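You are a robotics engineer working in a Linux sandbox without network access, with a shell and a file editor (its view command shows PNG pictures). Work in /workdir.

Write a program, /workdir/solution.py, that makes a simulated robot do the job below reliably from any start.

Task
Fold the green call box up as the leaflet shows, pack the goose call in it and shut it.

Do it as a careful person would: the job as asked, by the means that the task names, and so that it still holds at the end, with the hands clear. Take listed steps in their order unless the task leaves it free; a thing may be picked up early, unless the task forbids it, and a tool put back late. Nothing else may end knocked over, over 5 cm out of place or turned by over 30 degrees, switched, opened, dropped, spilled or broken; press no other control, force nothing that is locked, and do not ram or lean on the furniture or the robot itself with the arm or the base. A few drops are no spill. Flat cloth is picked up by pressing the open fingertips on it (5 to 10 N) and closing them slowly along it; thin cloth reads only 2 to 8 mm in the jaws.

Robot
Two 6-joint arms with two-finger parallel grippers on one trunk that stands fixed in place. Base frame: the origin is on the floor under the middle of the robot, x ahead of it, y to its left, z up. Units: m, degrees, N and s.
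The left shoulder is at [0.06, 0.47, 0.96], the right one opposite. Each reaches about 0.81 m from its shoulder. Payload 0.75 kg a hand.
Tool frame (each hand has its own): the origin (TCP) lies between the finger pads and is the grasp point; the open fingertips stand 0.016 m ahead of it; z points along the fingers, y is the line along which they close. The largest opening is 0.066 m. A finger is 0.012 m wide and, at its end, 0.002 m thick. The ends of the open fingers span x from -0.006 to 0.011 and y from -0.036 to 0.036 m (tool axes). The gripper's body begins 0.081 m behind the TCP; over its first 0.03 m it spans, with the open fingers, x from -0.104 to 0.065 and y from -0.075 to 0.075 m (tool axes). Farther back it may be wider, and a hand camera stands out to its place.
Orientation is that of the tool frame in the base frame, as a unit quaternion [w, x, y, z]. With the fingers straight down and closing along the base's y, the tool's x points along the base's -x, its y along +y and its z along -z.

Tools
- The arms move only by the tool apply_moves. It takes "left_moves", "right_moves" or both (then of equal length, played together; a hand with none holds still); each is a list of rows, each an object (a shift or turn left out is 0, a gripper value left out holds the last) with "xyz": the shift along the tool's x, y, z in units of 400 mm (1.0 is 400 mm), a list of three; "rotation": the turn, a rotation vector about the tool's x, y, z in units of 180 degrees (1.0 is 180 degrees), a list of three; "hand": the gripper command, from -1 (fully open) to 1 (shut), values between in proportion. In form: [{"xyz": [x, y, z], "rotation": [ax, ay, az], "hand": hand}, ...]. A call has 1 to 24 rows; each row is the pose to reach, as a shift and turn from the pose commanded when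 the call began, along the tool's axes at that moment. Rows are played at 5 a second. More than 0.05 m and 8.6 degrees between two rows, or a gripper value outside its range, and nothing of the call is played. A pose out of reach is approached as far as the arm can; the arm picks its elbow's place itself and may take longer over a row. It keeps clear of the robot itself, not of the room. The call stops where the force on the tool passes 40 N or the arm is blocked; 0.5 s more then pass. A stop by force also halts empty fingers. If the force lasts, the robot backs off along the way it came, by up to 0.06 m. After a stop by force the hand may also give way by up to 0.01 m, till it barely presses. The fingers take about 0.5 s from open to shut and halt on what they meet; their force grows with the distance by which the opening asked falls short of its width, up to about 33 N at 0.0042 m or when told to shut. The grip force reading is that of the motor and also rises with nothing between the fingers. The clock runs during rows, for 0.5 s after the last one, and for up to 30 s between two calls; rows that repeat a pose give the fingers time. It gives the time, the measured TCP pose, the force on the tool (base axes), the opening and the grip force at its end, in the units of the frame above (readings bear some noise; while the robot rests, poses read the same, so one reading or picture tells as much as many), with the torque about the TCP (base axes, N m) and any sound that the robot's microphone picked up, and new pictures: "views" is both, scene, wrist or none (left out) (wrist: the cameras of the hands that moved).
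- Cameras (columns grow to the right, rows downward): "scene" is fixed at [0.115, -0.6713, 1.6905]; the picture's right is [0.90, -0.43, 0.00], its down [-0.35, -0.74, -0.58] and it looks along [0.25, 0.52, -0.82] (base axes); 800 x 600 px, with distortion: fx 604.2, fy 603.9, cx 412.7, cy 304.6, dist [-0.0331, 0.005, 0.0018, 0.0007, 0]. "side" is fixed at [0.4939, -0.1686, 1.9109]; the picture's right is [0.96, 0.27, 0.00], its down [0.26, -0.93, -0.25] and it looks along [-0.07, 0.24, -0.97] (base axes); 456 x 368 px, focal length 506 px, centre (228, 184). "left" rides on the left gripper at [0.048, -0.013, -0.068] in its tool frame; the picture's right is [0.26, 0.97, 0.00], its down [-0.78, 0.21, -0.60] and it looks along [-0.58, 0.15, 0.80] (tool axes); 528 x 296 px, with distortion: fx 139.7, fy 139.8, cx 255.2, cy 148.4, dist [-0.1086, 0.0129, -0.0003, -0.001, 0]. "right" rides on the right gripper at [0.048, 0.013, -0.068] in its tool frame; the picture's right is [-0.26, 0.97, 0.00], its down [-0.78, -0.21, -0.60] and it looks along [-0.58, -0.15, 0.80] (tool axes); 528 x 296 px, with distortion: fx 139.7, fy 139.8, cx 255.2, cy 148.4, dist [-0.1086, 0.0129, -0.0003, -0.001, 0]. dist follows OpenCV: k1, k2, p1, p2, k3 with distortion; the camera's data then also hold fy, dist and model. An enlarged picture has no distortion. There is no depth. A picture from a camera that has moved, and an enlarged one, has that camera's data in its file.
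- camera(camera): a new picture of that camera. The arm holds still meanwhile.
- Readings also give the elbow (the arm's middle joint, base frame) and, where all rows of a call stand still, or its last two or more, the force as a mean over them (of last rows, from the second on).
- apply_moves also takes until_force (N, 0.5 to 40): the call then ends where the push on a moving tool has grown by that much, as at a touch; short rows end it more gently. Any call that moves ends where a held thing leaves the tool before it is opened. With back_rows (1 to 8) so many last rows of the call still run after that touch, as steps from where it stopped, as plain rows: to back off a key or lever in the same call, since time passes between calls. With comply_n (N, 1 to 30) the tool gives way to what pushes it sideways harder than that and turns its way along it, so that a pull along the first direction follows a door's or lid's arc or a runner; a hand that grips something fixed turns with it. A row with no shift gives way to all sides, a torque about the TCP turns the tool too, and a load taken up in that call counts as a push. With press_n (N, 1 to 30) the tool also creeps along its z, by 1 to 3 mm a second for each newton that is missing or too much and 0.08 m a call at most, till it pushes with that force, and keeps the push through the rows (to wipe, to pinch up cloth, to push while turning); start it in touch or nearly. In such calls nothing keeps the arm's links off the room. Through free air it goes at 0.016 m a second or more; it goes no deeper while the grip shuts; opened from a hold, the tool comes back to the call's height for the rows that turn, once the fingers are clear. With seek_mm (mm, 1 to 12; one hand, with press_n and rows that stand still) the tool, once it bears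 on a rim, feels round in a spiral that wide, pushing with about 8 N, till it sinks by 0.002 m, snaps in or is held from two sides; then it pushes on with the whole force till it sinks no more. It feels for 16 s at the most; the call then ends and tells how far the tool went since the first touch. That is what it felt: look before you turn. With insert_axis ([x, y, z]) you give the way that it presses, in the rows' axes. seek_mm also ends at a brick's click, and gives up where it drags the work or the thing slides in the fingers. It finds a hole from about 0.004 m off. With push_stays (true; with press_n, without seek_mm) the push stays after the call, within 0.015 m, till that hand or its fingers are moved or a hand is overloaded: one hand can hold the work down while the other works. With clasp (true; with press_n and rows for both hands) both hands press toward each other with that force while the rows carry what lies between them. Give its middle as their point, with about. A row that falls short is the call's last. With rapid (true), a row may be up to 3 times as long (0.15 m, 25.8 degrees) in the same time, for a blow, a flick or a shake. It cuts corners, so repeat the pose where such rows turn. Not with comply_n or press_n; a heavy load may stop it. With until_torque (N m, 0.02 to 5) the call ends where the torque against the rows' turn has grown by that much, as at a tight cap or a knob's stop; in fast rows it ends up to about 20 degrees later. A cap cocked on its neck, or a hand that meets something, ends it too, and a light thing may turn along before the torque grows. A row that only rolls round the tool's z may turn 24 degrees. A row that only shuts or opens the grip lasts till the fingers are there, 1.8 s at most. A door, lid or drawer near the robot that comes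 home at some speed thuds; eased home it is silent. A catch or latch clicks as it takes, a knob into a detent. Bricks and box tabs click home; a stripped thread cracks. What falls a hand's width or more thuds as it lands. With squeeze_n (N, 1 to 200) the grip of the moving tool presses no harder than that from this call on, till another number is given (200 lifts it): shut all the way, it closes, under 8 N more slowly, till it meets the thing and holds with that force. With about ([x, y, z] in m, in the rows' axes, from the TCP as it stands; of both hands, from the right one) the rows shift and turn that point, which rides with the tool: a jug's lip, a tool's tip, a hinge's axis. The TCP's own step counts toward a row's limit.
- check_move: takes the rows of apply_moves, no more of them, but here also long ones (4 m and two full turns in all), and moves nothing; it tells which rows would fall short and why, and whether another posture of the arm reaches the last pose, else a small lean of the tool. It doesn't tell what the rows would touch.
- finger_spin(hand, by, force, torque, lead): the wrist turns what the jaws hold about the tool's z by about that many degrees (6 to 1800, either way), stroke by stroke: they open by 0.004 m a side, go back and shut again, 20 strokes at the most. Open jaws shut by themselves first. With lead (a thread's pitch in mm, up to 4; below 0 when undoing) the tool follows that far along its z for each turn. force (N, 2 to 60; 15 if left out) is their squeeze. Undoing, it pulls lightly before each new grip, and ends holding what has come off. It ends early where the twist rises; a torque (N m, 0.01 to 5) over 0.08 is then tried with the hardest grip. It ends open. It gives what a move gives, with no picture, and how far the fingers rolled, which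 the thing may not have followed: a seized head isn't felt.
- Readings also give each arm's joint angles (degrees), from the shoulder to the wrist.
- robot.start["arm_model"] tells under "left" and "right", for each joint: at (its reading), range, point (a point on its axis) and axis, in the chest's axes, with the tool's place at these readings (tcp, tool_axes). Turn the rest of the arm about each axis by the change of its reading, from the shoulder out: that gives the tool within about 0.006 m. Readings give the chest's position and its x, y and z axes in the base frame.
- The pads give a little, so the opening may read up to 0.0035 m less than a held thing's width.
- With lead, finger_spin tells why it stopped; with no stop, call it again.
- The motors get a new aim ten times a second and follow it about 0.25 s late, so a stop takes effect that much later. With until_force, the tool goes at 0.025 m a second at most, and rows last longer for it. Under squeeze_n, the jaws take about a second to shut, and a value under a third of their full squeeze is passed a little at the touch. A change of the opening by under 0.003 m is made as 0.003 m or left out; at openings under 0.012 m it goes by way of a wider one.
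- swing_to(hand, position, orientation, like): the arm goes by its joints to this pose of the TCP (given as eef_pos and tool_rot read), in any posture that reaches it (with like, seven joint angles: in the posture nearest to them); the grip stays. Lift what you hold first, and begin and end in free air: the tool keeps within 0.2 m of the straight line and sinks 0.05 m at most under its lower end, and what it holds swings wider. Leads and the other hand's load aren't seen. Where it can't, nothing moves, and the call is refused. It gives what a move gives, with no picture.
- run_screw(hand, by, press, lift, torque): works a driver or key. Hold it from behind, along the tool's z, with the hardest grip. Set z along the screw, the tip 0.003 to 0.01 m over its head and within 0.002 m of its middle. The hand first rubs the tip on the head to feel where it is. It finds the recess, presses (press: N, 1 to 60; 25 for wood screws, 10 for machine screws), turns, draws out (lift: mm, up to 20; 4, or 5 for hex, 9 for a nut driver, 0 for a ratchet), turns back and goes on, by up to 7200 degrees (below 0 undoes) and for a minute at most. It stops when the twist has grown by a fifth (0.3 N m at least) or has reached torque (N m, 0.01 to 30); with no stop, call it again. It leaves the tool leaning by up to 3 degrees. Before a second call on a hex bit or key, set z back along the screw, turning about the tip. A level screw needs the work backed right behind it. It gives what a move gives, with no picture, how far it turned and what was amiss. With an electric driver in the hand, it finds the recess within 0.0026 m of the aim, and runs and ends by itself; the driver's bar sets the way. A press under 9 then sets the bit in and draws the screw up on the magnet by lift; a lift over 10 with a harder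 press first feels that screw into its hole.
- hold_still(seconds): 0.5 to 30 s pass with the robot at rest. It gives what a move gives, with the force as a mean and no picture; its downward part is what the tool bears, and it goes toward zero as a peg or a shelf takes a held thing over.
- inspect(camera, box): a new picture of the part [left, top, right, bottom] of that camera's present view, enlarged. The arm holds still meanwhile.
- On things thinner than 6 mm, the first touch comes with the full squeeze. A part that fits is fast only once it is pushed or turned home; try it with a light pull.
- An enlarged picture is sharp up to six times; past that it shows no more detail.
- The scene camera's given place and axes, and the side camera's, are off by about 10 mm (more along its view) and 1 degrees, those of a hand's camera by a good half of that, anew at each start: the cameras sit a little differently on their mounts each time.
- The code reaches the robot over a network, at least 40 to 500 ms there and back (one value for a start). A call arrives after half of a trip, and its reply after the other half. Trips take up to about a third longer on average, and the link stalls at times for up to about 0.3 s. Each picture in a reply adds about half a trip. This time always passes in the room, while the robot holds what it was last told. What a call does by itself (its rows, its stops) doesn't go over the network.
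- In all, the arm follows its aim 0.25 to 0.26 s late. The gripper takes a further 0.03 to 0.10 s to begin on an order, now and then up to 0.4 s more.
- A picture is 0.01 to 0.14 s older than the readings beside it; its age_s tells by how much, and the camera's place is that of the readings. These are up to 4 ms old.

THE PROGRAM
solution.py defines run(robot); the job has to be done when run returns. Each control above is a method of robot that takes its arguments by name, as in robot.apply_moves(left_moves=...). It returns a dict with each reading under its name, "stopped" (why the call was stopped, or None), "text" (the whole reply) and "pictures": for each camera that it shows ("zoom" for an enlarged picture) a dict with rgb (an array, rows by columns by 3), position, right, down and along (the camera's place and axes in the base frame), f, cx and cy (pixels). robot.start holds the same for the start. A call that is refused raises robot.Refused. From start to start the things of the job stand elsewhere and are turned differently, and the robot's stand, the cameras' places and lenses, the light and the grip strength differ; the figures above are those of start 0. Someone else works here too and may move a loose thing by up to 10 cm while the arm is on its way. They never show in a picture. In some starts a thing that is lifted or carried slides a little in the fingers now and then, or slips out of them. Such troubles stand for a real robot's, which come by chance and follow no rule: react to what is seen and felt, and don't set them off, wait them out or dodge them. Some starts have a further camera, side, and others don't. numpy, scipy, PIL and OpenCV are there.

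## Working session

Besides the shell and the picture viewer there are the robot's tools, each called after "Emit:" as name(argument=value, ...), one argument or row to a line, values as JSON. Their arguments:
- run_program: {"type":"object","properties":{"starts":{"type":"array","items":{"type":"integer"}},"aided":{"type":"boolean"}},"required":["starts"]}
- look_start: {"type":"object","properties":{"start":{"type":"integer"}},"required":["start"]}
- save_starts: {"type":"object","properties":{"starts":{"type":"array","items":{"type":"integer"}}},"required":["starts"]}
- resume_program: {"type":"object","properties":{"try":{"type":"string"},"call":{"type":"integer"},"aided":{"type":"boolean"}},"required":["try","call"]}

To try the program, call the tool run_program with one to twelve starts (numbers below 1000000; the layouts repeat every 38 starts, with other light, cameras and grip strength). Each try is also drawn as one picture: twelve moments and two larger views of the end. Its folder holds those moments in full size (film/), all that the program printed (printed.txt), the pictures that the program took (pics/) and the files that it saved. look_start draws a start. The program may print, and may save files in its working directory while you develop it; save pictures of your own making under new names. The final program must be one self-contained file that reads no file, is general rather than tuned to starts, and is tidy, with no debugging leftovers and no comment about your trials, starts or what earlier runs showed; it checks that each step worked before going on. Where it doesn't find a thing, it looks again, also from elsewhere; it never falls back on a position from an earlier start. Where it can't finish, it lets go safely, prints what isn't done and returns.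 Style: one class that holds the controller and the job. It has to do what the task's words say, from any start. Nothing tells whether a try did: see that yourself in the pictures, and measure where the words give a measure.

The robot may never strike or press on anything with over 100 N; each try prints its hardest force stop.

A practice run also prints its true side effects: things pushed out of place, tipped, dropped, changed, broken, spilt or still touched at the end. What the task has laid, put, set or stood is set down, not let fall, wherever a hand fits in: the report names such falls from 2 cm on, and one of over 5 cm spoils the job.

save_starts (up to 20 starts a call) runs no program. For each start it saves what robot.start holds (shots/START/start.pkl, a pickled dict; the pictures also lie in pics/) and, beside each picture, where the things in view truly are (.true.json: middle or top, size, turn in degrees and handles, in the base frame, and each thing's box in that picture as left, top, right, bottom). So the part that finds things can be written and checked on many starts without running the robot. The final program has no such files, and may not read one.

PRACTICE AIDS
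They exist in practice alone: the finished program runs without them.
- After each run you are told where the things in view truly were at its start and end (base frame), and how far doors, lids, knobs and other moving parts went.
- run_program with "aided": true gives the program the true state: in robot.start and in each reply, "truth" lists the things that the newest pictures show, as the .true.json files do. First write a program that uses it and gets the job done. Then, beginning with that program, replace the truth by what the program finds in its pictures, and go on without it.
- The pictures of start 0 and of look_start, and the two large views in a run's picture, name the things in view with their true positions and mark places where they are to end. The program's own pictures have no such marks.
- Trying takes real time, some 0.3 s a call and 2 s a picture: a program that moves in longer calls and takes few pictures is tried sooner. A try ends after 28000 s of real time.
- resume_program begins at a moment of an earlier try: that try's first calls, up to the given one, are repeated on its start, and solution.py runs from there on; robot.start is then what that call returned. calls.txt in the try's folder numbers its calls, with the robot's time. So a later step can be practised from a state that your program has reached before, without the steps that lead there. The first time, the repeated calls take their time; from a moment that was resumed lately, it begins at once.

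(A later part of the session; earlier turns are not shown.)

```bash
cd /workdir && wc -l src/*.py && cat src/f_sides.py
```

```text
  155 src/a_head.py
  110 src/b_card.py
  230 src/b_eyes.py
  191 src/c_ctl.py
   80 src/d_look.py
  169 src/e_fold.py
  136 src/f_sides.py
  231 src/g_lid.py
   52 src/h_job.py
 1354 total

    # ---------------------------------------------------------------- the ears and the side walls

    def pinch(self, height, gap, v=30):
        """The right hand astride the front wall."""
        return self.tip('right', (-51.5, v, height), aim(90), gap)

    def turn_box(self):
        """Take the box by its front wall and slide it round, so that each hand faces one of its sides."""
        self.travel(right=self.pinch(100, 44))
        self.move(step=15, right=[self.pinch(28, 44), self.pinch(28, 0), self.pinch(28, 0)])
        (first, start), route = (self.origin, self.yaw), []
        for t in np.linspace(0, 1, 17)[1:]:
            self.expect(first + t**2 * (WORK_PLACE - first), (1 - t) * start)
            route.append(self.pinch(28, 0))
        self.move(right=route)
        self.move(step=15, right=[self.pinch(28, 0), self.pinch(28, 30), self.pinch(100, 30)])

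    def box_placed(self):
        self.look()
        return np.linalg.norm(self.origin - WORK_PLACE) < 20 and abs(wrap(self.yaw)) < 6

    def press_base(self, hand, v=15):
        """Hold the box down with the shut fingertips on its base."""
        def stick(height, force=0):
            return self.tip(hand, (-5, v, height), aim(180, 5, -5), push=(0, 0, -force))

        self.travel(**{hand: stick(110)})
        self.move(step=25, **{hand: [stick(14)]})
        self.move(step=4, **{hand: [stick(3, 12)]})

    def fold_ear(self, hand, end):
        def stick(angle, share=1.0, clear=0):
            up, inward = np.array([-end * sind(angle), cosd(angle), 0]), np.array([-end * cosd(angle), -sind(angle), 0])
            R = rz(end * 14 * max(0, angle - 60) / 95) @ aim(-90, 52)
            return self.tip(hand, [end * 53, 95, 15] + 32 * up - (3.5 + clear) * inward, R,
                            push=inward * share * 0.28 * moment(max(angle, 0)) / 32)

        start = stick(-25, clear=26)
        self.move(**{hand: [start._replace(p=start.p + rz(self.yaw) @ [0, 45 * SIDE[hand], 10]), start]})
        for angles in ((0, 20, 40, 60), (80, 100, 120), (135, 147, 156)):
            self.move(step=8, **{hand: [stick(a) for a in angles]})
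        self.wait(10)
        self.move(step=8, **{hand: [stick(a, max(0, a - 90) / 70) for a in (140, 120, 100, 80)]})
        self.move(**{hand: [self.shifted(hand, (0, 75, 12))]})

    def fold_ears(self, hand):
        self.travel(**{hand: self.tip(hand, (70, 190, 80), aim(-90, 52))})
        self.press_base(OTHER[hand])
        for end in (BACK, FRONT):
            self.fold_ear(hand, end)
        self.box.update({'front': 72, 'back': 69, hand + ' front ear': 103, hand + ' back ear': 96})
        self.move(**{hand: [self.shifted(hand, (0, 0, 90))], OTHER[hand]: [self.shifted(OTHER[hand], (0, 0, 110))]})

    def ears_in(self, hand):
        self.look(front=15, back=15, **{hand + '_front_ear': 100, hand + '_back_ear': 100})
        return min(self.box[hand + ' front ear'], self.box[hand + ' back ear']) > 75

    def on_ear(self, hand, u, w, force=0, v=76, lean=62):
        """The shut fingers laid across the top of the back ear: pressing there brings the back wall upright."""
        return self.tip(hand, (u, v, w), aim(0, lean), push=(0, 0, -force))

    def grip_front(self, hand, height, gap, force=0, tilt=0, v=40, lean=22):
        """A hand astride the front wall, out of the other hand's way; `tilt` raises the box's far side."""
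        edge = np.array([0, 98.3, 0])
        return self.tip(hand, edge + rx(-tilt) @ ([-51.5, v, height] - edge), aim(90, lean + tilt), gap,
                        push=(0, 0, -force))

    def let_go(self, hand):
        self.move(step=15, **{hand: [self.grip_front(hand, w, g) for w, g in ((33, 0), (33, 30), (100, 30))]})

    def roll_side(self, hand):
        """Raise the outer wall and roll the inner wall over the ears: one finger backs the one, one leads the other."""
        other = OTHER[hand]

        def finger(point, lean, gap=0, push=(0, 0, 0)):
            return self.tip(hand, np.add(point, (3, 0, 0)), rx(-lean) @ aim(back=min(lean, 30) / 3 - 25), gap, -1, push)

        def lead(*stages):
            return {hand: [finger(on_inner_wall(outer, inner, radius), lean, gap, 2 * across(inner)[1])
                           for outer, inner, radius, lean, gap in stages]}

        self.travel(**{hand: aside(hand), other: self.grip_front(other, 100, 50)})
        self.move(step=15, **{other: [self.grip_front(other, 33, g) for g in (50, 0, 0)]})
        self.expect((400, 0), -11 * SIDE[hand])
        self.move(step=10, turn=3, **{other: [self.grip_front(other, 35, 0)]})
        self.travel(**{hand: finger((0, 265, 70), 47)})
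        self.move(step=15, turn=3, **{other: [self.grip_front(other, 33, 0, 2, 13)], hand: [finger((0, 255, 18), 47)]})
        self.move(step=15, **{hand: [finger((0, 205, 18), 47)]})
        self.move(turn=3, **{other: [self.grip_front(other, 33, 0), self.grip_front(other, 33, 0, 10)]})
        self.move(step=12, **lead((22, 30, 38, 50, 0), (35, 48, 38, 50, 0), (52, 75, 38, 50, 30), (65, 98, 38, 52, 62)))
        self.move(step=12, **lead((78, 118, 39, 54, 63), (90, 135, 40, 54, 63), (90, 165, 42, 35, 57)))
        if hand == 'left':
            self.let_go(other)
            self.travel(**{other: self.on_ear(other, -10, 110, v=125)})
            self.move(**{other: [self.on_ear(other, 24, 72)]})
            self.move(step=4, **{other: [self.on_ear(other, 18, 59, 4), self.on_ear(other, 11, 50, 5)]})
        for stages in (((90, 185, 42, 22, 52), (90, 200, 42, 11, 47)), ((90, 225, 42, 0, 37),), ((90, 245, 42, 0, 26),)):
            self.move(step=12, **lead(*stages))
        self.box.update({'front': 89, 'back': 89, hand + ' top': 94, hand + ' inner': 86,
                         **{hand + name: 90 for name in (' outer', ' front ear', ' back ear')}})

    def seat_tab(self, hand):
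        """Pinch the rolled side shut and ease the grip: the creases then drive the tab into its slot."""
        def astride(height, gap=0, force=0):
            return self.tip(hand, (5, 95, height), aim(back=-25), gap, push=(0, 0, -force))

        self.move(**{hand: [astride(24)] * 4})
        for height, squeeze in ((23, 20), (22, 13), (21, 9), (19, 6), (17, 4), (15, 2.5)):
            self.move(squeeze_n=squeeze, **{hand: [astride(height, 0, squeeze / 3)] * 4})
        self.move(step=15, squeeze_n=FULL_GRIP, **{hand: [astride(17, 30), astride(17, 30), astride(100, 30)]})
        if hand == 'left':
            self.move(right=[self.on_ear('right', 10, 70), self.on_ear('right', -10, 110, v=125)])
        else:
            self.let_go('left')

    def press_side(self, hand):
        """Press on top of the rolled side, so that its tab is fully home."""
        self.move(**{hand: [self.on_ear(hand, -5, 110, v=82), self.on_ear(hand, -5, 74, v=82)]})
        for force in (8, 14):
            self.move(step=3, **{hand: [self.on_ear(hand, -5, 65, force, 82)] * 2})
            if 'click' in self.sounds:
                break
        self.move(step=20, **{hand: [self.on_ear(hand, -5, 80, v=82), self.on_ear(hand, -5, 110, v=110)]})

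    def lock_side(self, hand):
        if self.box[hand + ' outer'] < 78:
            self.sounds.clear()
            self.roll_side(hand)
            self.seat_tab(hand)
        self.press_side(hand)

    def side_locked(self, hand):
        clicked = 'click' in self.sounds
        self.look(front=15, back=15, **{hand + name: 70 for name in ('_outer', '_top', '_inner')[:1 if clicked else 3]})
        return clicked and self.box[hand + ' outer'] > 78
```

```bash
cd /workdir && cat dev/e10.py && cat dev/s9.py && cat dev/mk.py && cat dev/hook.py
```

```text
class Dev2(Dev):
    def tab(c,h,label):
        if DRY: return
        o,t,i=(c.T['green call box %s %s'%(h,n)]['now'] for n in('outer wall','wall top','inner wall'))
        p=np.array([0,98.3,1.5])+61*across(o)[0]+6.8*across(o+t)[0]+61.8*across(o+t+i)[0]; P=c.pose(h); z=rz(c.yaw).T@P.R[:,2]
        say('   TAB %-9s v=%.2f w=%.2f  o%.1f t%.1f i%.1f gap %.1f grip %.0f Fz %.0f tip w %.1f tilt %.1f'%(label,p[1],p[2],o,t,i,c.gap(h),c.reply[h+'_gripper_force'],c.reply[h+'_wrist_force'][2],c.local(h)[2],-SIDE[h]*np.degrees(np.arcsin(z[1]))),c.sounds[-1])
def run(robot):
    global FMIN; FMIN=16
    c=Dev2(robot); h='left'
    def astride(height, gap=0, force=0,lean=0): return c.tip(h, (5, 94, height), rx(-lean)@aim(back=-25), gap, push=(0, 0, -force))
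    try:
        if MARK!='led': c.roll_side(h); c.mark('led')
        c.tab(h,'led')
        c.move(left=[astride(w) for w in(28,30,30,30)]); c.tab(h,'pinch')
        c.move(left=[astride(30,0,3,1),astride(29,0,6,2),astride(28,0,6,2),astride(28,0,6,2)],squeeze_n=7,firm=True); c.tab(h,'sq')
        T=np.linspace(0,1,25)[1:]
        for k in range(0,24,4):
            c.move(left=[astride(28-18*t,0,6,3+8*t) for t in T[k:k+4]],firm=True); c.tab(h,'t%d'%k)
        c.move(left=[astride(12,30,0,5),astride(12,30,0,5),astride(12,30,0,5)],squeeze_n=200); c.tab(h,'open')
    finally: c.done()
NAMES='cal parked walls faced earsL earsR sideL sideR wings packed shut'.split()
class Dev2(Dev):
    def look(c,**k):
        try: BoxPacker.look(c,**k)
        except Trouble: say('  look 0.00 [] {}'); raise
        if DRY:
            if 'flap' in k and 'front' in k and c.box['back']<20: c.box.update(**({'lid':8} if c.box['front']>5 else {'front':18}))
            return
        if not c.T: say('  look %.2f [] {}'%c.agreed); say('  SEEN',{n:round(a) for n,a in c.box.items() if k.get(n.replace(' ','_')) or n in('x','y','yaw')}); return
        seen=dict(c.box); c.true_box(); true=dict(c.box); c.box=seen
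        d={n:seen[n]-true[n] for n in seen}
        say('  look %.2f'%c.agreed,fmt([d['x'],d['y'],wrap(d['yaw'])],1),{n:(round(seen[n]),round(true[n]),round(c.sure[n])) for n in list(PANELS)[1:] if abs(d[n])>5})
        if np.hypot(d['x'],d['y'])>6: say('LOOKOFF%.0f'%np.hypot(d['x'],d['y']))
    def bears(c,h):
        say('  bears %.1f'%((c.pose(h).p-c.goal[h].p)@unit(c.goal[h].push))); return DRY or super().bears(h)
    def loosen(c): super().loosen(); c.mark('loose')
    def withdraw(c): say('WITHDRAW'); super().withdraw()
    def steps(c):
        S=super().steps(); c.names={id(s[1]):n for s,n in zip(S,NAMES)}
        return S[([None]+NAMES).index({'loose':'parked'}.get(MARK,MARK)):NAMES.index(UNTIL or 'shut')+1]
    def attempt(c,work,check):
        n=c.names[id(work)]; ok=super().attempt(work,check) or DRY
        if n=='cal': say('offset',*[fmt(c.offset[h],2) for h in HANDS]); c.off()
        if ok: c.mark(n)
        else: say('FAILED-'+n); c.mark('failed'+n)
        return ok
def run(robot):
    global FMIN; FMIN=16
    c=Dev2(robot)
    try: c.run()
    finally: c.done()
def _tab(c,h):
    if DRY or not c.T: return
    o,t,i=(c.T.get('green call box %s %s'%(h,n),{'now':0})['now'] for n in('outer wall','wall top','inner wall')); say('  tab t%.0f i%.0f'%(t,i))
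def _press(c,h): _tab(c,h); BoxPacker.press_side(c,h)
Dev2.press_side=_press
import os,sys,pickle,base64,zlib,glob
# mk.py exp.py [run:mark ...]: solution.py = src + harness + experiment
src=''.join(open(f).read() for f in sorted(glob.glob('src/*.py')) if 'z_' not in f)+open('dev/hook.py').read()
states=[]
for a in sys.argv[2:]:
    run,mark=a.split(':'); run=sorted(glob.glob('runs/'+run+'*'))[0]; n,d=pickle.load(open(run+'/marks.pkl','rb'))[mark][:2]
    m=pickle.load(open(run+'/marks.pkl','rb'))[mark]
    if len(m)>2: key=m[2]
    else:
        r=[l[3] for l in pickle.load(open(run+'/log.pkl','rb')) if l[0]<=n and 'left_eef_pos' in l[3]][-1]; key=[*r['left_eef_pos'],*r['right_eef_pos'],r['time']/1000]
    states.append((list(map(float,key)),mark,base64.b64encode(zlib.compress(d)).decode())); print('resume',run[5:],'call',n)
src+='STATES=%r\nUNTIL=%r\n'%(states,os.environ.get('U'))
open('solution.py','w').write(src+open('dev/'+sys.argv[1]).read())

# ------------------------------------------------------------------ development harness
import pickle, time, base64, zlib
_out=open('out.txt','w')
def say(*a): print(*a,file=_out,flush=True)
def fmt(v,k=0): return '['+' '.join('%.*f'%(k,x) for x in v)+']'
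SHORT={'front wall':'F','back wall':'B','lid':'Lid','tuck flap':'T'}
for _a in('left','right'):
    for _n,_k in(('front ear','fe'),('back ear','be'),('outer wall','o'),('wall top','t'),('inner wall','i'),('lid wing','w')): SHORT[_a+' '+_n]=_a[0].upper()+_k
def truth_of(r): return {t['name']:t for t in r.get('truth',[])}
class Dev(BoxPacker):
    SKIP=('robot','reply','log','marks','shown','pics','rows')
    def __init__(s,robot):
        super().__init__(robot); s.n=0; s.rows={}; s.pics=[]; s.T={}; s.fing={}; s.log=[]; s.marks={}; s.shown={}; s.cams={k:{a:(b if a!='rgb' else b.shape) for a,b in v.items()} for k,v in robot.start.get('pictures',{}).items()}
        global STATE,MARK; STATE=MARK=None
        if STATES and (DRY or robot.start['time']>5): _,MARK,STATE=min(STATES,key=lambda e:0 if DRY else np.abs(np.array(e[0])-s.key()).sum())
        if STATE: s.__dict__.update(pickle.loads(zlib.decompress(base64.b64decode(STATE)))); s.goal={h:Pose(*g) for h,g in s.goal.items()}
    def key(s): return [*s.reply['left_eef_pos'],*s.reply['right_eef_pos'],s.reply['time']/1000]
    def mark(s,name):
        d={k:v for k,v in s.__dict__.items() if k not in s.SKIP}; d['goal']={h:tuple(g) for h,g in s.goal.items()}
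        s.marks[name]=(s.n,pickle.dumps(d),s.key()); pickle.dump(s.marks,open('marks.pkl','wb')); say('==',name,'call',s.n,'t=%.0f'%s.reply['time'])
    def local(s,h):
        P=s.pose(h); return rz(s.yaw).T@(P.p+P.R@[2.5,s.fing.get(h,0)*s.goal[h].gap/2,16]-s.origin)*[1,SIDE[h],1]
    def call(s,name,**k):
        r=super().call(name,**k); s.n+=1
        s.log.append((s.n,name,{a:b for a,b in k.items() if not a.endswith('moves')},{a:b for a,b in r.items() if a!='pictures'},dict(s.command),{h:tuple(g) for h,g in s.goal.items()},dict(offset=dict(s.offset),box=dict(s.box),moves={a:b for a,b in k.items() if a.endswith('moves')},where=[f.name for f in __import__('traceback').extract_stack()][-8:])))
        s.T.update(truth_of(r))
        if name=='camera' and not DRY: s.pics.append(dict(n=s.n,camera=k['camera'],picture=r['pictures'][k['camera']],q={h:s.joints(h) for h in HANDS},offset=dict(s.offset),mount=dict(s.mount),box=dict(s.box),truth=dict(s.T),after=list(s.marks)[-1:] ))
        if name in('apply_moves','hold_still','swing_to'):
            o='#%d'%s.n
            for h in HANDS:
                if h+'_moves' in k:
                    P=s.pose(h); g=s.goal[h]; e=rz(s.yaw).T@(P.p-g.p)*[1,SIDE[h],1]
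                    o+=' %s%s e%s'%(h[0].upper(),fmt(s.local(h)),fmt(e))
                    if g.gap<12: o+=' g%.1f'%s.gap(h)
                    if np.linalg.norm(r[h+'_wrist_force'])>FMIN: o+=' F'+fmt(rz(s.yaw).T@r[h+'_wrist_force']*[1,SIDE[h],1])
            T=truth_of(r); now={SHORT[n[15:]]:round(t['now']) for n,t in sorted(T.items()) if 'now' in t}
            b=T.get('green call box')
            if b: now['box']=(*[round(1000*x) for x in b['centre']],round(b['yaw']+90))+((b['tilt'],) if b['tilt'] else ())
            b=T.get('goose call')
            if b: now['call']=(*[round(1000*x) for x in b['centre']],round(b['yaw']))+((b['tilt'],) if b['tilt'] else ())
            o+=' |'+''.join(' %s=%s'%(a,str(v).replace(' ','')) for a,v in now.items() if s.shown.get(a,0)!=v); s.shown.update(now)
            extra=[l[:110] for l in r['text'].split('\n') if l and not l.startswith(('time','left','right','chest','stops so far'))]
            say(o,*[l[:170] for l in extra])
        return r
    def tip(s,hand,point,R,gap=0.,finger=0,*a,**k):
        s.fing[hand]=finger*SIDE[hand]; return super().tip(hand,point,R,gap,finger,*a,**k)
    def true_box(s):
        b=s.T['green call box']; s.expect(1000*np.array(b['centre']),b['yaw']+90); s.box.update({n[15:].replace('wall top','top').replace(' wall','').replace('lid wing','wing').replace('tuck ',''):t['now'] for n,t in s.T.items() if 'now' in t})
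    def off(s):
        b=s.T.get('green call box')
        if b and not DRY: say('  seen-true',fmt([s.box['x']-1000*b['centre'][0],s.box['y']-1000*b['centre'][1],wrap(s.yaw-b['yaw']-90)],1))
    def snap(s,cam='scene',size=520,at=(0,0,50)):
        if DRY: return
        c=s.cams[cam]; d=(s.origin+at)/1000-c['position']; z=d@c['along']
        u=c['cx']+c['f']*(d@c['right'])/z; v=c['cy']+c['f']*(d@c['down'])/z; w=c['f']*size/z/2000
        H,W=c['rgb'][:2]; hh=w*H/W; u=np.clip(u,w,W-w); v=np.clip(v,hh,H-hh)
        return s.call('inspect',camera=cam,box=[int(u-w),int(v-hh),int(u+w),int(v+hh)])
    def done(s): pickle.dump(s.log,open('log.pkl','wb')); pickle.dump(s.pics,open('pics.pkl','wb'))
DRY=False; FMIN=20
```

```bash
cd /workdir && cat src/a_head.py src/b_card.py src/c_ctl.py
```

```text
"""Fold the green call box, pack the goose call in it and shut it.

Lengths are in mm, angles in degrees, forces in N. The box frame has its origin on the table under the middle of the
base, u toward the lid, v to the left and w up. Hand poses in it are written for the left hand and mirrored for the
right, so that a positive v always means the hand's own side.
"""
import re
from collections import namedtuple
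from contextlib import suppress
from functools import partial

import cv2
import numpy as np
from scipy.ndimage import map_coordinates
from scipy.optimize import least_squares
from scipy.spatial.transform import Rotation

HANDS = ('left', 'right')
SIDE = {'left': 1, 'right': -1}
OTHER = {'left': 'right', 'right': 'left'}
OPEN = 66.0
FULL_GRIP = 200
TABLE = 740.0

# The arm: shoulder, links, joint limits and joint stiffness (N m per radian).
SHOULDER = {h: np.array([60.0, 470.0 * SIDE[h], 960.0]) for h in HANDS}
UPPER_ARM, FOREARM, WRIST = np.array([59.55, 0.0, 300.0]), 300.0, 199.7
TOOL_AT_ZERO = np.array([[0, 0, 1.0], [0, 1, 0], [-1, 0, 0]])
LIMITS = np.array([[-175, -104, 2, -175, -105, -175], [175, 70, 178, 175, 126, 175]])
STIFFNESS = np.array([80.0, 210.0, 250.0, 70.0, 170.0, 50.0])
# How far a joint rests from its aim after moving up (first row) or down; shoulder and elbow per N m of weight.
TRAIL = np.array([[-0.1, 0.02, 0.02, -0.3, -0.4, -0.25], [0.12, 0.225, 0.3, 0.3, 0.1, 0.25]])
DOWN = np.diag([-1.0, 1.0, -1.0])

Pose = namedtuple('Pose', 'p R gap push')


class Trouble(Exception):
    """A step of the job could not be done."""


class Snag(Trouble):
    """A move was stopped for good."""


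def cosd(a):
    return np.cos(np.radians(a))


def sind(a):
    return np.sin(np.radians(a))


def unit(v):
    return np.asarray(v, float) / np.linalg.norm(v)


def wrap(a, period=360):
    return (a + period / 2) % period - period / 2


def rx(a):
    return np.array([[1, 0, 0], [0, cosd(a), -sind(a)], [0, sind(a), cosd(a)]])


def ry(a):
    return np.array([[cosd(a), 0, sind(a)], [0, 1, 0], [-sind(a), 0, cosd(a)]])


def rz(a):
    return np.array([[cosd(a), -sind(a), 0], [sind(a), cosd(a), 0], [0, 0, 1]])


def turn_by(vector):
    return Rotation.from_rotvec(vector, degrees=True).as_matrix()


def turn_of(R):
    return Rotation.from_matrix(R).as_rotvec(degrees=True)


def aim(roll=0, out=0, back=0):
    """A tool pointing down, rolled about the vertical, leant out to its own side and then back toward the lid."""
    return ry(back) @ rx(-out) @ rz(roll) @ DOWN


def aside(hand):
    """A pose clear of the work and of the cameras' view of it."""
    return Pose(np.array([340, 380 * SIDE[hand], 960.0]), DOWN, OPEN, np.zeros(3))


def blend(a, b, t):
    return Pose(a.p + t * (b.p - a.p), a.R @ turn_by(t * turn_of(a.R.T @ b.R)), a.gap + t * (b.gap - a.gap),
                a.push + t * (b.push - a.push))


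def linkage(hand, q):
    """The TCP, the tool's axes, and a point on and the direction of every joint axis."""
    s, shoulder = -SIDE[hand], SHOULDER[hand]
    upper = rz(s * q[0]) @ ry(q[1])
    fore = upper @ ry(q[2] - 90)
    tool = fore @ rx(s * q[3]) @ ry(q[4])
    elbow = shoulder + upper @ UPPER_ARM
    wrist = elbow + FOREARM * fore[:, 0]
    points = np.array([shoulder, shoulder, elbow, wrist, wrist, wrist])
    axes = np.array([[0, 0, s], upper[:, 1], upper[:, 1], s * fore[:, 0], tool[:, 1], s * tool[:, 0]])
    return wrist + WRIST * tool[:, 0], tool @ rx(s * q[5]) @ TOOL_AT_ZERO, points, axes


def forward(hand, q):
    return linkage(hand, q)[:2]


def jacobian(hand, q):
    """The TCP's shift per radian of each joint."""
    p, _, points, axes = linkage(hand, q)
    return np.cross(axes, p - points).T


def inverse(hand, p, R, near=None):
    """The joint angles that reach a pose with the elbow up, or None: nearest to `near`, else with the wrist down."""
    s, length = -SIDE[hand], np.linalg.norm(UPPER_ARM)
    wrist = p - WRIST * R[:, 2] - SHOULDER[hand]
    waist, out, far = np.degrees(np.arctan2(wrist[1], wrist[0])), np.hypot(*wrist[:2]), np.linalg.norm(wrist)
    if not 100 < far < length + FOREARM - 0.1:
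        return None
    rise = np.degrees(np.arctan2(wrist[2], out) + np.arccos((length**2 + far**2 - FOREARM**2) / (2 * length * far)))
    shoulder = 90 - rise - np.degrees(np.arctan2(UPPER_ARM[0], UPPER_ARM[2]))
    dip = np.degrees(np.arctan2(length * sind(rise) - wrist[2], out - length * cosd(rise)))
    M = (rz(waist) @ ry(dip)).T @ R @ TOOL_AT_ZERO.T
    found = []
    for g in (1, -1):
        last = [s * np.arctan2(g * M[1, 0], -g * M[2, 0]), g * np.arccos(np.clip(M[0, 0], -1, 1)),
                s * np.arctan2(g * M[0, 1], g * M[0, 2])]
        found.append(np.r_[s * waist, shoulder, dip - shoulder + 90, np.degrees(last)])
    if near is None:
        return found[0]
    return min((near + wrap(q - near) for q in found), key=lambda q: np.abs(q - near).sum())


def trail(hand, q, way):
    """How far the joints come to rest from their aim, given the way (+1, -1 or 0) each has last moved."""
    p, R, (shoulder, _, elbow, wrist, *_), _ = linkage(hand, q)
    out = unit(np.r_[(wrist - shoulder)[:2], 0])
    masses = [(0.8, shoulder + 0.7 * (elbow - shoulder)), (0.32, elbow + 0.35 * (wrist - elbow)),
              (0.41, elbow + 0.88 * (wrist - elbow)), (0.12, wrist + 50 * R[:, 2]), (0.85, p + R @ [-18, 0, -95])]
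    load = np.ones(6)
    load[1] = 0.00981 * sum(m * (x - shoulder) @ out for m, x in masses)
    load[2] = 0.00981 * sum(m * (x - elbow) @ out for m, x in masses[1:])
    return load * (TRAIL[0] + TRAIL[1] + way * (TRAIL[0] - TRAIL[1])) / 2


def strain(hand, q, push):
    """How far the joints' aims must lead for the tool to push with a force."""
    return np.degrees(jacobian(hand, q).T @ push / 1000 / STIFFNESS)


def both_ways(half):
    return half + [(u, -v) for u, v in half[::-1]]


def blank():
    """The panels of the flat blank, parents first: parent, a point on the crease, the way it folds up from, outline."""
    ear = [(54, 95), (110, 95), (108.5, 117), (95.5, 141.8), (54, 141.8)]
    flap = [(212.1, 82), (244, 82), (252.5, 80.3), (259.6, 75.6), (264.3, 68.5), (266, 60)]
    wing = [(114.5, 86.9), (116, 93), (120.5, 104), (128, 115), (141, 127), (156.5, 138.3), (187, 138.3), (204.5, 86.9)]
    panels = {'base': (None, None, None, both_ways([(-51.5, 98.3), (51.5, 98.3)])),
              'front': ('base', (-51.5, 0), (-1, 0), both_ways([(-102, 0), (-105, 7), (-112, 10), (-112, 95), (-51.5, 95)])),
              'back': ('base', (51.5, 0), (1, 0), both_ways([(51.5, 95), (112.6, 95)])),
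              'lid': ('back', (112.6, 0), (1, 0), both_ways([(112.6, 86.9), (212.1, 86.9)])),
              'flap': ('lid', (212.1, 0), (1, 0), both_ways(flap))}
    for hand, s in SIDE.items():
        for name, parent, v, outline in (
                ('front ear', 'front', 95, [(-u, v) for u, v in ear]), ('back ear', 'back', 95, ear),
                ('outer', 'base', 98.3, [(-52.7, 98.3), (-52.7, 159.3), (52.7, 159.3), (52.7, 98.3)]),
                ('top', hand + ' outer', 159.3, [(-48.5, 159.3), (-48.3, 166.1), (48.3, 166.1), (48.5, 159.3)]),
                ('inner', hand + ' top', 166.1, [(-48.3, 166.1), (-45.6, 224.3), (-10, 224.3), (-9, 227.9), (9, 227.9),
                                                 (10, 224.3), (45.6, 224.3), (48.3, 166.1)]),
                ('wing', 'lid', 86.9, wing)):
            panels[hand + ' ' + name] = (parent, (0, s * v), (0, s), [(u, s * v) for u, v in outline])
    return panels


def rim(outline):
    """Points 6 mm apart round an outline, the direction of the outline at each, and whether it is a corner."""
    points = []
    for a, b in zip(np.array(outline, float), np.roll(outline, -1, axis=0)):
        count = int(np.ceil(np.linalg.norm(b - a) / 6))
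        points += [[*(a + (b - a) * k / count), 0, *unit(b - a), 0, k == 0] for k in range(count)]
    return np.array(points)


PANELS = blank()
RIMS = [rim(outline) for *_, outline in PANELS.values()]
RIM, OWNER = np.vstack(RIMS), np.repeat(np.arange(len(RIMS)), [len(r) for r in RIMS])
OUTLINE = RIM[:, :2]
# A state of the box: the place and turn of its base, and the angle of every crease.
FLAT = dict.fromkeys(['x', 'y', 'z', 'yaw', 'pitch', 'roll', *list(PANELS)[1:]], 0.0)
AFLOAT = dict(x=30, y=30, z=30, yaw=8, pitch=6, roll=6)  # how far the box may seem off to an uncalibrated camera
GAZES = ((0, 55, 0, 240), (-80, 50, 0, 220), (-60, 25, -25, 240), (0, 20, -30, 200), (60, 25, -20, 240), (80, 40, 10, 220),
         (0, 30, 22, 260), (0, 15, 0, 150))


def placement(box):
    return np.array([box['x'], box['y'], box['z']]), rz(box['yaw']) @ ry(box['pitch']) @ rx(box['roll'])


def folded(box):
    """The rim points of all panels in a state: their places in the card's middle plane, directions and normals."""
    p, R = placement(box)
    frames = {'base': (p + 1.5 * R[:, 2], R)}
    for name, (parent, crease, way, _) in list(PANELS.items())[1:]:
        (p, R), crease = frames[parent], np.array([*crease, 0])
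        turned = R @ (ry(-way[0] * box[name]) if way[0] else rx(way[1] * box[name]))
        frames[name] = (p + (R - turned) @ crease, turned)
    p, R = (np.array(part)[OWNER] for part in zip(*frames.values()))
    return p + np.einsum('nij,nj->ni', R, RIM[:, :3]), np.einsum('nij,nj->ni', R, RIM[:, 3:6]), R[:, :, 2]


PINS = [(u, s * v) for u, v in ((80, 115), (-80, 115), (20, 135), (15, 190), (170, 110), (175, 65), (238, 45),
                                (-85, 65), (80, 65)) for s in (1, -1)]
DECK = 250  # the fingertips keep this far ahead of the robot
FLAT_PLACE, WORK_PLACE = np.array([335, 50, TABLE]), np.array([385, 0, TABLE])
PARK = np.array([580, -265, TABLE + 16])  # where the call waits
AJAR = -8  # the lid is held this far past upright while its wings and flap are folded
FRONT, BACK, WALL, LID, FLAP = -1, 1, 61.0, 99.5, 54.0


def moment(angle):
    """The moment (N mm) of a long crease that is bent this far for the first time."""
    return 480 * np.radians(min(angle, 14 + 0.43 * (angle - 14)))


def along(end, angle):
    """The direction up the front or back wall, and its inward normal, when it is folded by an angle."""
    return np.array([end * cosd(angle), 0, sind(angle)]), np.array([-end * sind(angle), 0, cosd(angle)])


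def on_wall(end, radius, angle, v=0.0):
    """A place on the outer face of the front or back wall."""
    up, inward = along(end, angle)
    return [end * 51.5, v, 1.5] + radius * up - 1.5 * inward


def across(angle):
    """The direction along a panel of the side flap that has turned by an angle, and its inward normal."""
    return np.array([0, cosd(angle), sind(angle)]), np.array([0, -sind(angle), cosd(angle)])


def on_inner_wall(outer, inner, radius):
    """A place on the face of the inner wall that lay on the table, when the two walls have turned by these angles."""
    crease = [0, 98.3, 1.5] + WALL * across(outer)[0] + 6.8 * across((outer + inner) / 2)[0]
    return crease + radius * across(inner)[0] - 1.5 * across(inner)[1]


def on_lid(lid, length, inside=0.0, v=0.0):
    """A place this far up the lid and inside its middle plane, when the lid is shut by an angle."""
    up, inward = along(BACK, 90 + lid)
    return [51.5, v, 1.5 + WALL] + length * up + inside * inward


def on_flap(lid, flap, radius):
    """A place on the outer face of the tuck flap."""
    up, inward = along(BACK, 90 + lid + flap)
    return on_lid(lid, LID) + radius * up - 1.5 * inward


class BoxPacker:
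    """The controller of both arms and the job."""

    def __init__(self, robot):
        self.robot = robot
        self.reply = robot.start
        self.offset = {h: np.zeros(6) for h in HANDS}
        self.way = {h: np.zeros(6) for h in HANDS}
        self.command = {h: self.reading(h) for h in HANDS}
        self.goal = {h: Pose(*self.reading(h), OPEN, np.zeros(3)) for h in HANDS}
        self.box = {**FLAT, 'x': 350, 'y': 60, 'z': TABLE}
        self.sounds = []
        self.calibrated = False
        self.mount = {}
        for camera, picture in robot.start['pictures'].items():
            view, (p, R) = view_of(picture), self.reading(camera) if camera in HANDS else (np.zeros(3), np.eye(3))
            self.mount[camera] = R.T @ (view.p - p), R.T @ view.R

    @property
    def origin(self):
        return np.array([self.box['x'], self.box['y'], TABLE])

    @property
    def yaw(self):
        return self.box['yaw']

    def expect(self, place, yaw):
        self.box.update(x=place[0], y=place[1], yaw=yaw)

    def in_box_frame(self, point):
        return rz(self.yaw).T @ (point - self.origin)

    # ---------------------------------------------------------------- the arms

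    def call(self, name, **arguments):
        reply = getattr(self.robot, name)(**arguments)
        if 'left_eef_pos' in reply:
            self.reply = reply
        return reply

    def reading(self, hand):
        w, *xyz = self.reply[hand + '_tool_rot']
        return 1000 * np.array(self.reply[hand + '_eef_pos']), Rotation.from_quat(xyz + [w]).as_matrix()

    def joints(self, hand):
        """The six joint readings, refined by the finer reading of the TCP."""
        q = np.delete(np.array(self.reply[hand + '_joint angles'], float), 2)
        J = np.radians(jacobian(hand, q))
        return q + J.T @ np.linalg.solve(J @ J.T + 2 * np.eye(3), self.reading(hand)[0] - forward(hand, q)[0])

    def pose(self, hand):
        """Where the tool truly is, as far as the calibration tells."""
        return Pose(*forward(hand, self.joints(hand) + self.offset[hand]), self.goal[hand].gap, np.zeros(3))

    def gap(self, hand):
        return 1000 * self.reply[hand + '_finger_gap']

    def bears(self, hand):
        """Whether something holds the pushing hand back: with nothing there, the soft arm goes on past its goal."""
        return (self.pose(hand).p - self.goal[hand].p) @ unit(self.goal[hand].push) < 12

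    def move(self, step=45, turn=8, firm=False, **arguments):
        """Lead one hand or both through lists of poses, in rows of at most `step` and `turn`."""
        routes = {h: arguments.pop(h) for h in HANDS if h in arguments}
        paths = {h: [self.goal[h]] for h in routes}
        for i in range(max(map(len, routes.values()))):
            legs = {h: (paths[h][-1], route[min(i, len(route) - 1)]) for h, route in routes.items()}
            size = max(max(np.linalg.norm(b.p - a.p) / step, np.linalg.norm(turn_of(a.R.T @ b.R)) / turn)
                       for a, b in legs.values())
            count = max(1, int(np.ceil(size - 1e-6)))
            for h, (a, b) in legs.items():
                paths[h] += [blend(a, b, (k + 1) / count) for k in range(count)]
        self.play({h: self.aims(h, path, firm) for h, path in paths.items()}, **arguments)

    def aims(self, hand, path, firm=False):
        """For each pose after the first, the pose to command so that the soft joints get there.

        With `firm` the push is a least value: the friction of shoulder and elbow is taken to work against it.
        """
        q, way, held, rows = self.joints(hand), self.way[hand], None, []
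        for pose in path:
            q = inverse(hand, pose.p, pose.R, q + self.offset[hand])
            if q is None:
                raise Trouble('the %s arm cannot reach its work' % hand)
            q = q - self.offset[hand]
            lead = strain(hand, q, pose.push)
            target = q + lead
            if held is None:
                held = target
                continue
            moved = np.abs(target - held) > 0.06
            way, held = np.where(moved, np.sign(target - held), way), np.where(moved, target, held)
            if firm:
                way[1:3] = np.where(np.abs(lead) > 0.1, np.sign(lead), way)[1:3]
            rows.append((Pose(*forward(hand, target - trail(hand, q, way)), pose.gap, pose.push), pose, way))
        return rows

    def play(self, rows, again='.', **options):
        """Send rows of (command, goal, way), split to the size and number that a call takes.

        The readings hold friction and jolts, so a first stop whose reason matches `again` does not end the move.
        """
        steps = {h: [] for h in rows}
        last = {h: Pose(*self.command[h], self.goal[h].gap, np.zeros(3)) for h in rows}
        for row in zip(*rows.values()):
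            size = max(max(np.linalg.norm(r[0].p - last[h].p) / 49.5,
                           np.linalg.norm(turn_of(last[h].R.T @ r[0].R)) / 8.55) for h, r in zip(rows, row))
            count = max(1, int(np.ceil(size)))
            for h, r in zip(rows, row):
                steps[h] += [(blend(last[h], r[0], (k + 1) / count), r[1], r[2]) for k in range(count)]
                last[h] = r[0]
        for first in range(0, max(map(len, steps.values())), 24):
            moves = {}
            for h in steps:
                part, (p, R) = steps[h][first:first + 24], self.command[h]
                moves[h + '_moves'] = [dict(xyz=(R.T @ (c.p - p) / 400).tolist(),
                                            rotation=(turn_of(R.T @ c.R) / 180).tolist(),
                                            hand=float(np.clip(1 - 2 * c.gap / OPEN, -1, 1))) for c, _, _ in part]
                self.command[h], self.goal[h], self.way[h] = part[-1][0][:2], part[-1][1], part[-1][2]
            reply = self.call('apply_moves', **moves, **options)
            self.sounds.append(reply.get('heard') or '')
            if reply['stopped']:
                holding = {h: [goal] * 2 for h, goal in self.goal.items() if h not in rows and goal.push.any()}
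                for h in HANDS:
                    self.take_over(h)
                if holding and again:
                    self.move(step=10, again=None, **holding)
                row = again and re.search(r'row (\d+).*' + again, reply['stopped'])
                if not row:
                    raise Snag(reply['stopped'])
                return self.move(step=12, again=None, **options, **{
                    h: [goal for _, goal, _ in steps[h][first + int(row[1]) - 1:]] for h in steps})
            if 'out of reach' in reply['text']:
                for h in steps:
                    self.take_over(h)
                return

    def steer(self, hand, poses, step=8):
        """Go from pose to pose, learning on the way the sideways force that the soft waist joint has to make up for."""
        extra = np.zeros(3)
        for pose in poses:
            self.move(step=step, **{hand: [pose._replace(push=pose.push + extra)]})
            lever = jacobian(hand, self.joints(hand))[:, 0]
            lag = lever @ (pose.p - self.pose(hand).p) / (lever @ lever)
            extra += 900 * STIFFNESS[0] * lag * lever / (lever @ lever)
            extra *= min(1, 8 / np.linalg.norm(extra))

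    def travel(self, **poses):
        """Take hands through free air by their joints, to the posture with the wrist bent downward."""
        ends = {h: inverse(h, pose.p, pose.R) for h, pose in poses.items()}
        if any(q is None for q in ends.values()):
            raise Trouble('an arm cannot reach its work')
        starts = {h: self.joints(h) + self.offset[h] for h in poses}
        count = 1
        while True:
            paths = {h: [Pose(*forward(h, starts[h] + k / count * (ends[h] - starts[h])), pose.gap, np.zeros(3))
                         for k in range(count + 1)] for h, pose in poses.items()}
            size = max(max(np.linalg.norm(b.p - a.p) / 47, np.linalg.norm(turn_of(a.R.T @ b.R)) / 8.3,
                           np.abs(ends[h] - starts[h]).max() / count / 12)
                       for h, path in paths.items() for a, b in zip(path, path[1:]))
            if size <= 1:
                return self.play({h: self.aims(h, path) for h, path in paths.items()})
            count = max(count + 1, int(count * size))

    def take_over(self, hand):
        """Command the pose that keeps the hand where it is: rows count from the commanded pose, which a stop hides."""
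        q, self.goal[hand], self.way[hand] = self.joints(hand), self.pose(hand), np.zeros(6)
        p, R = self.command[hand] = forward(hand, q - trail(hand, q, 0))
        self.call('swing_to', hand=hand, position=(p / 1000).tolist(),
                  orientation=np.roll(Rotation.from_matrix(R).as_quat(), 1).tolist())

    def wait(self, seconds):
        self.call('hold_still', seconds=seconds)

    def tip(self, hand, point, R, gap=0.0, finger=0, push=(0, 0, 0), depth=0.0):
        """The pose that puts a fingertip (+1 or -1 along the tool's y, 0 between them) at a point of the box frame.

        With `depth` the place that far up the fingers goes there instead.
        """
        mirror = np.diag([1.0, SIDE[hand], 1.0])
        axes = rz(self.yaw) @ mirror
        tcp = np.asarray(point, float) - R @ [2.5, finger * gap / 2, 16 - depth]
        return Pose(self.origin + axes @ tcp, axes @ R @ mirror, float(gap), axes @ np.asarray(push, float))

    def shifted(self, hand, by, gap=None):
        """The hand's goal, moved in the box frame and with no push."""
        goal = self.goal[hand]
        by = rz(self.yaw) @ np.multiply(by, [1, SIDE[hand], 1])
        return Pose(goal.p + by, goal.R, goal.gap if gap is None else gap, np.zeros(3))
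```

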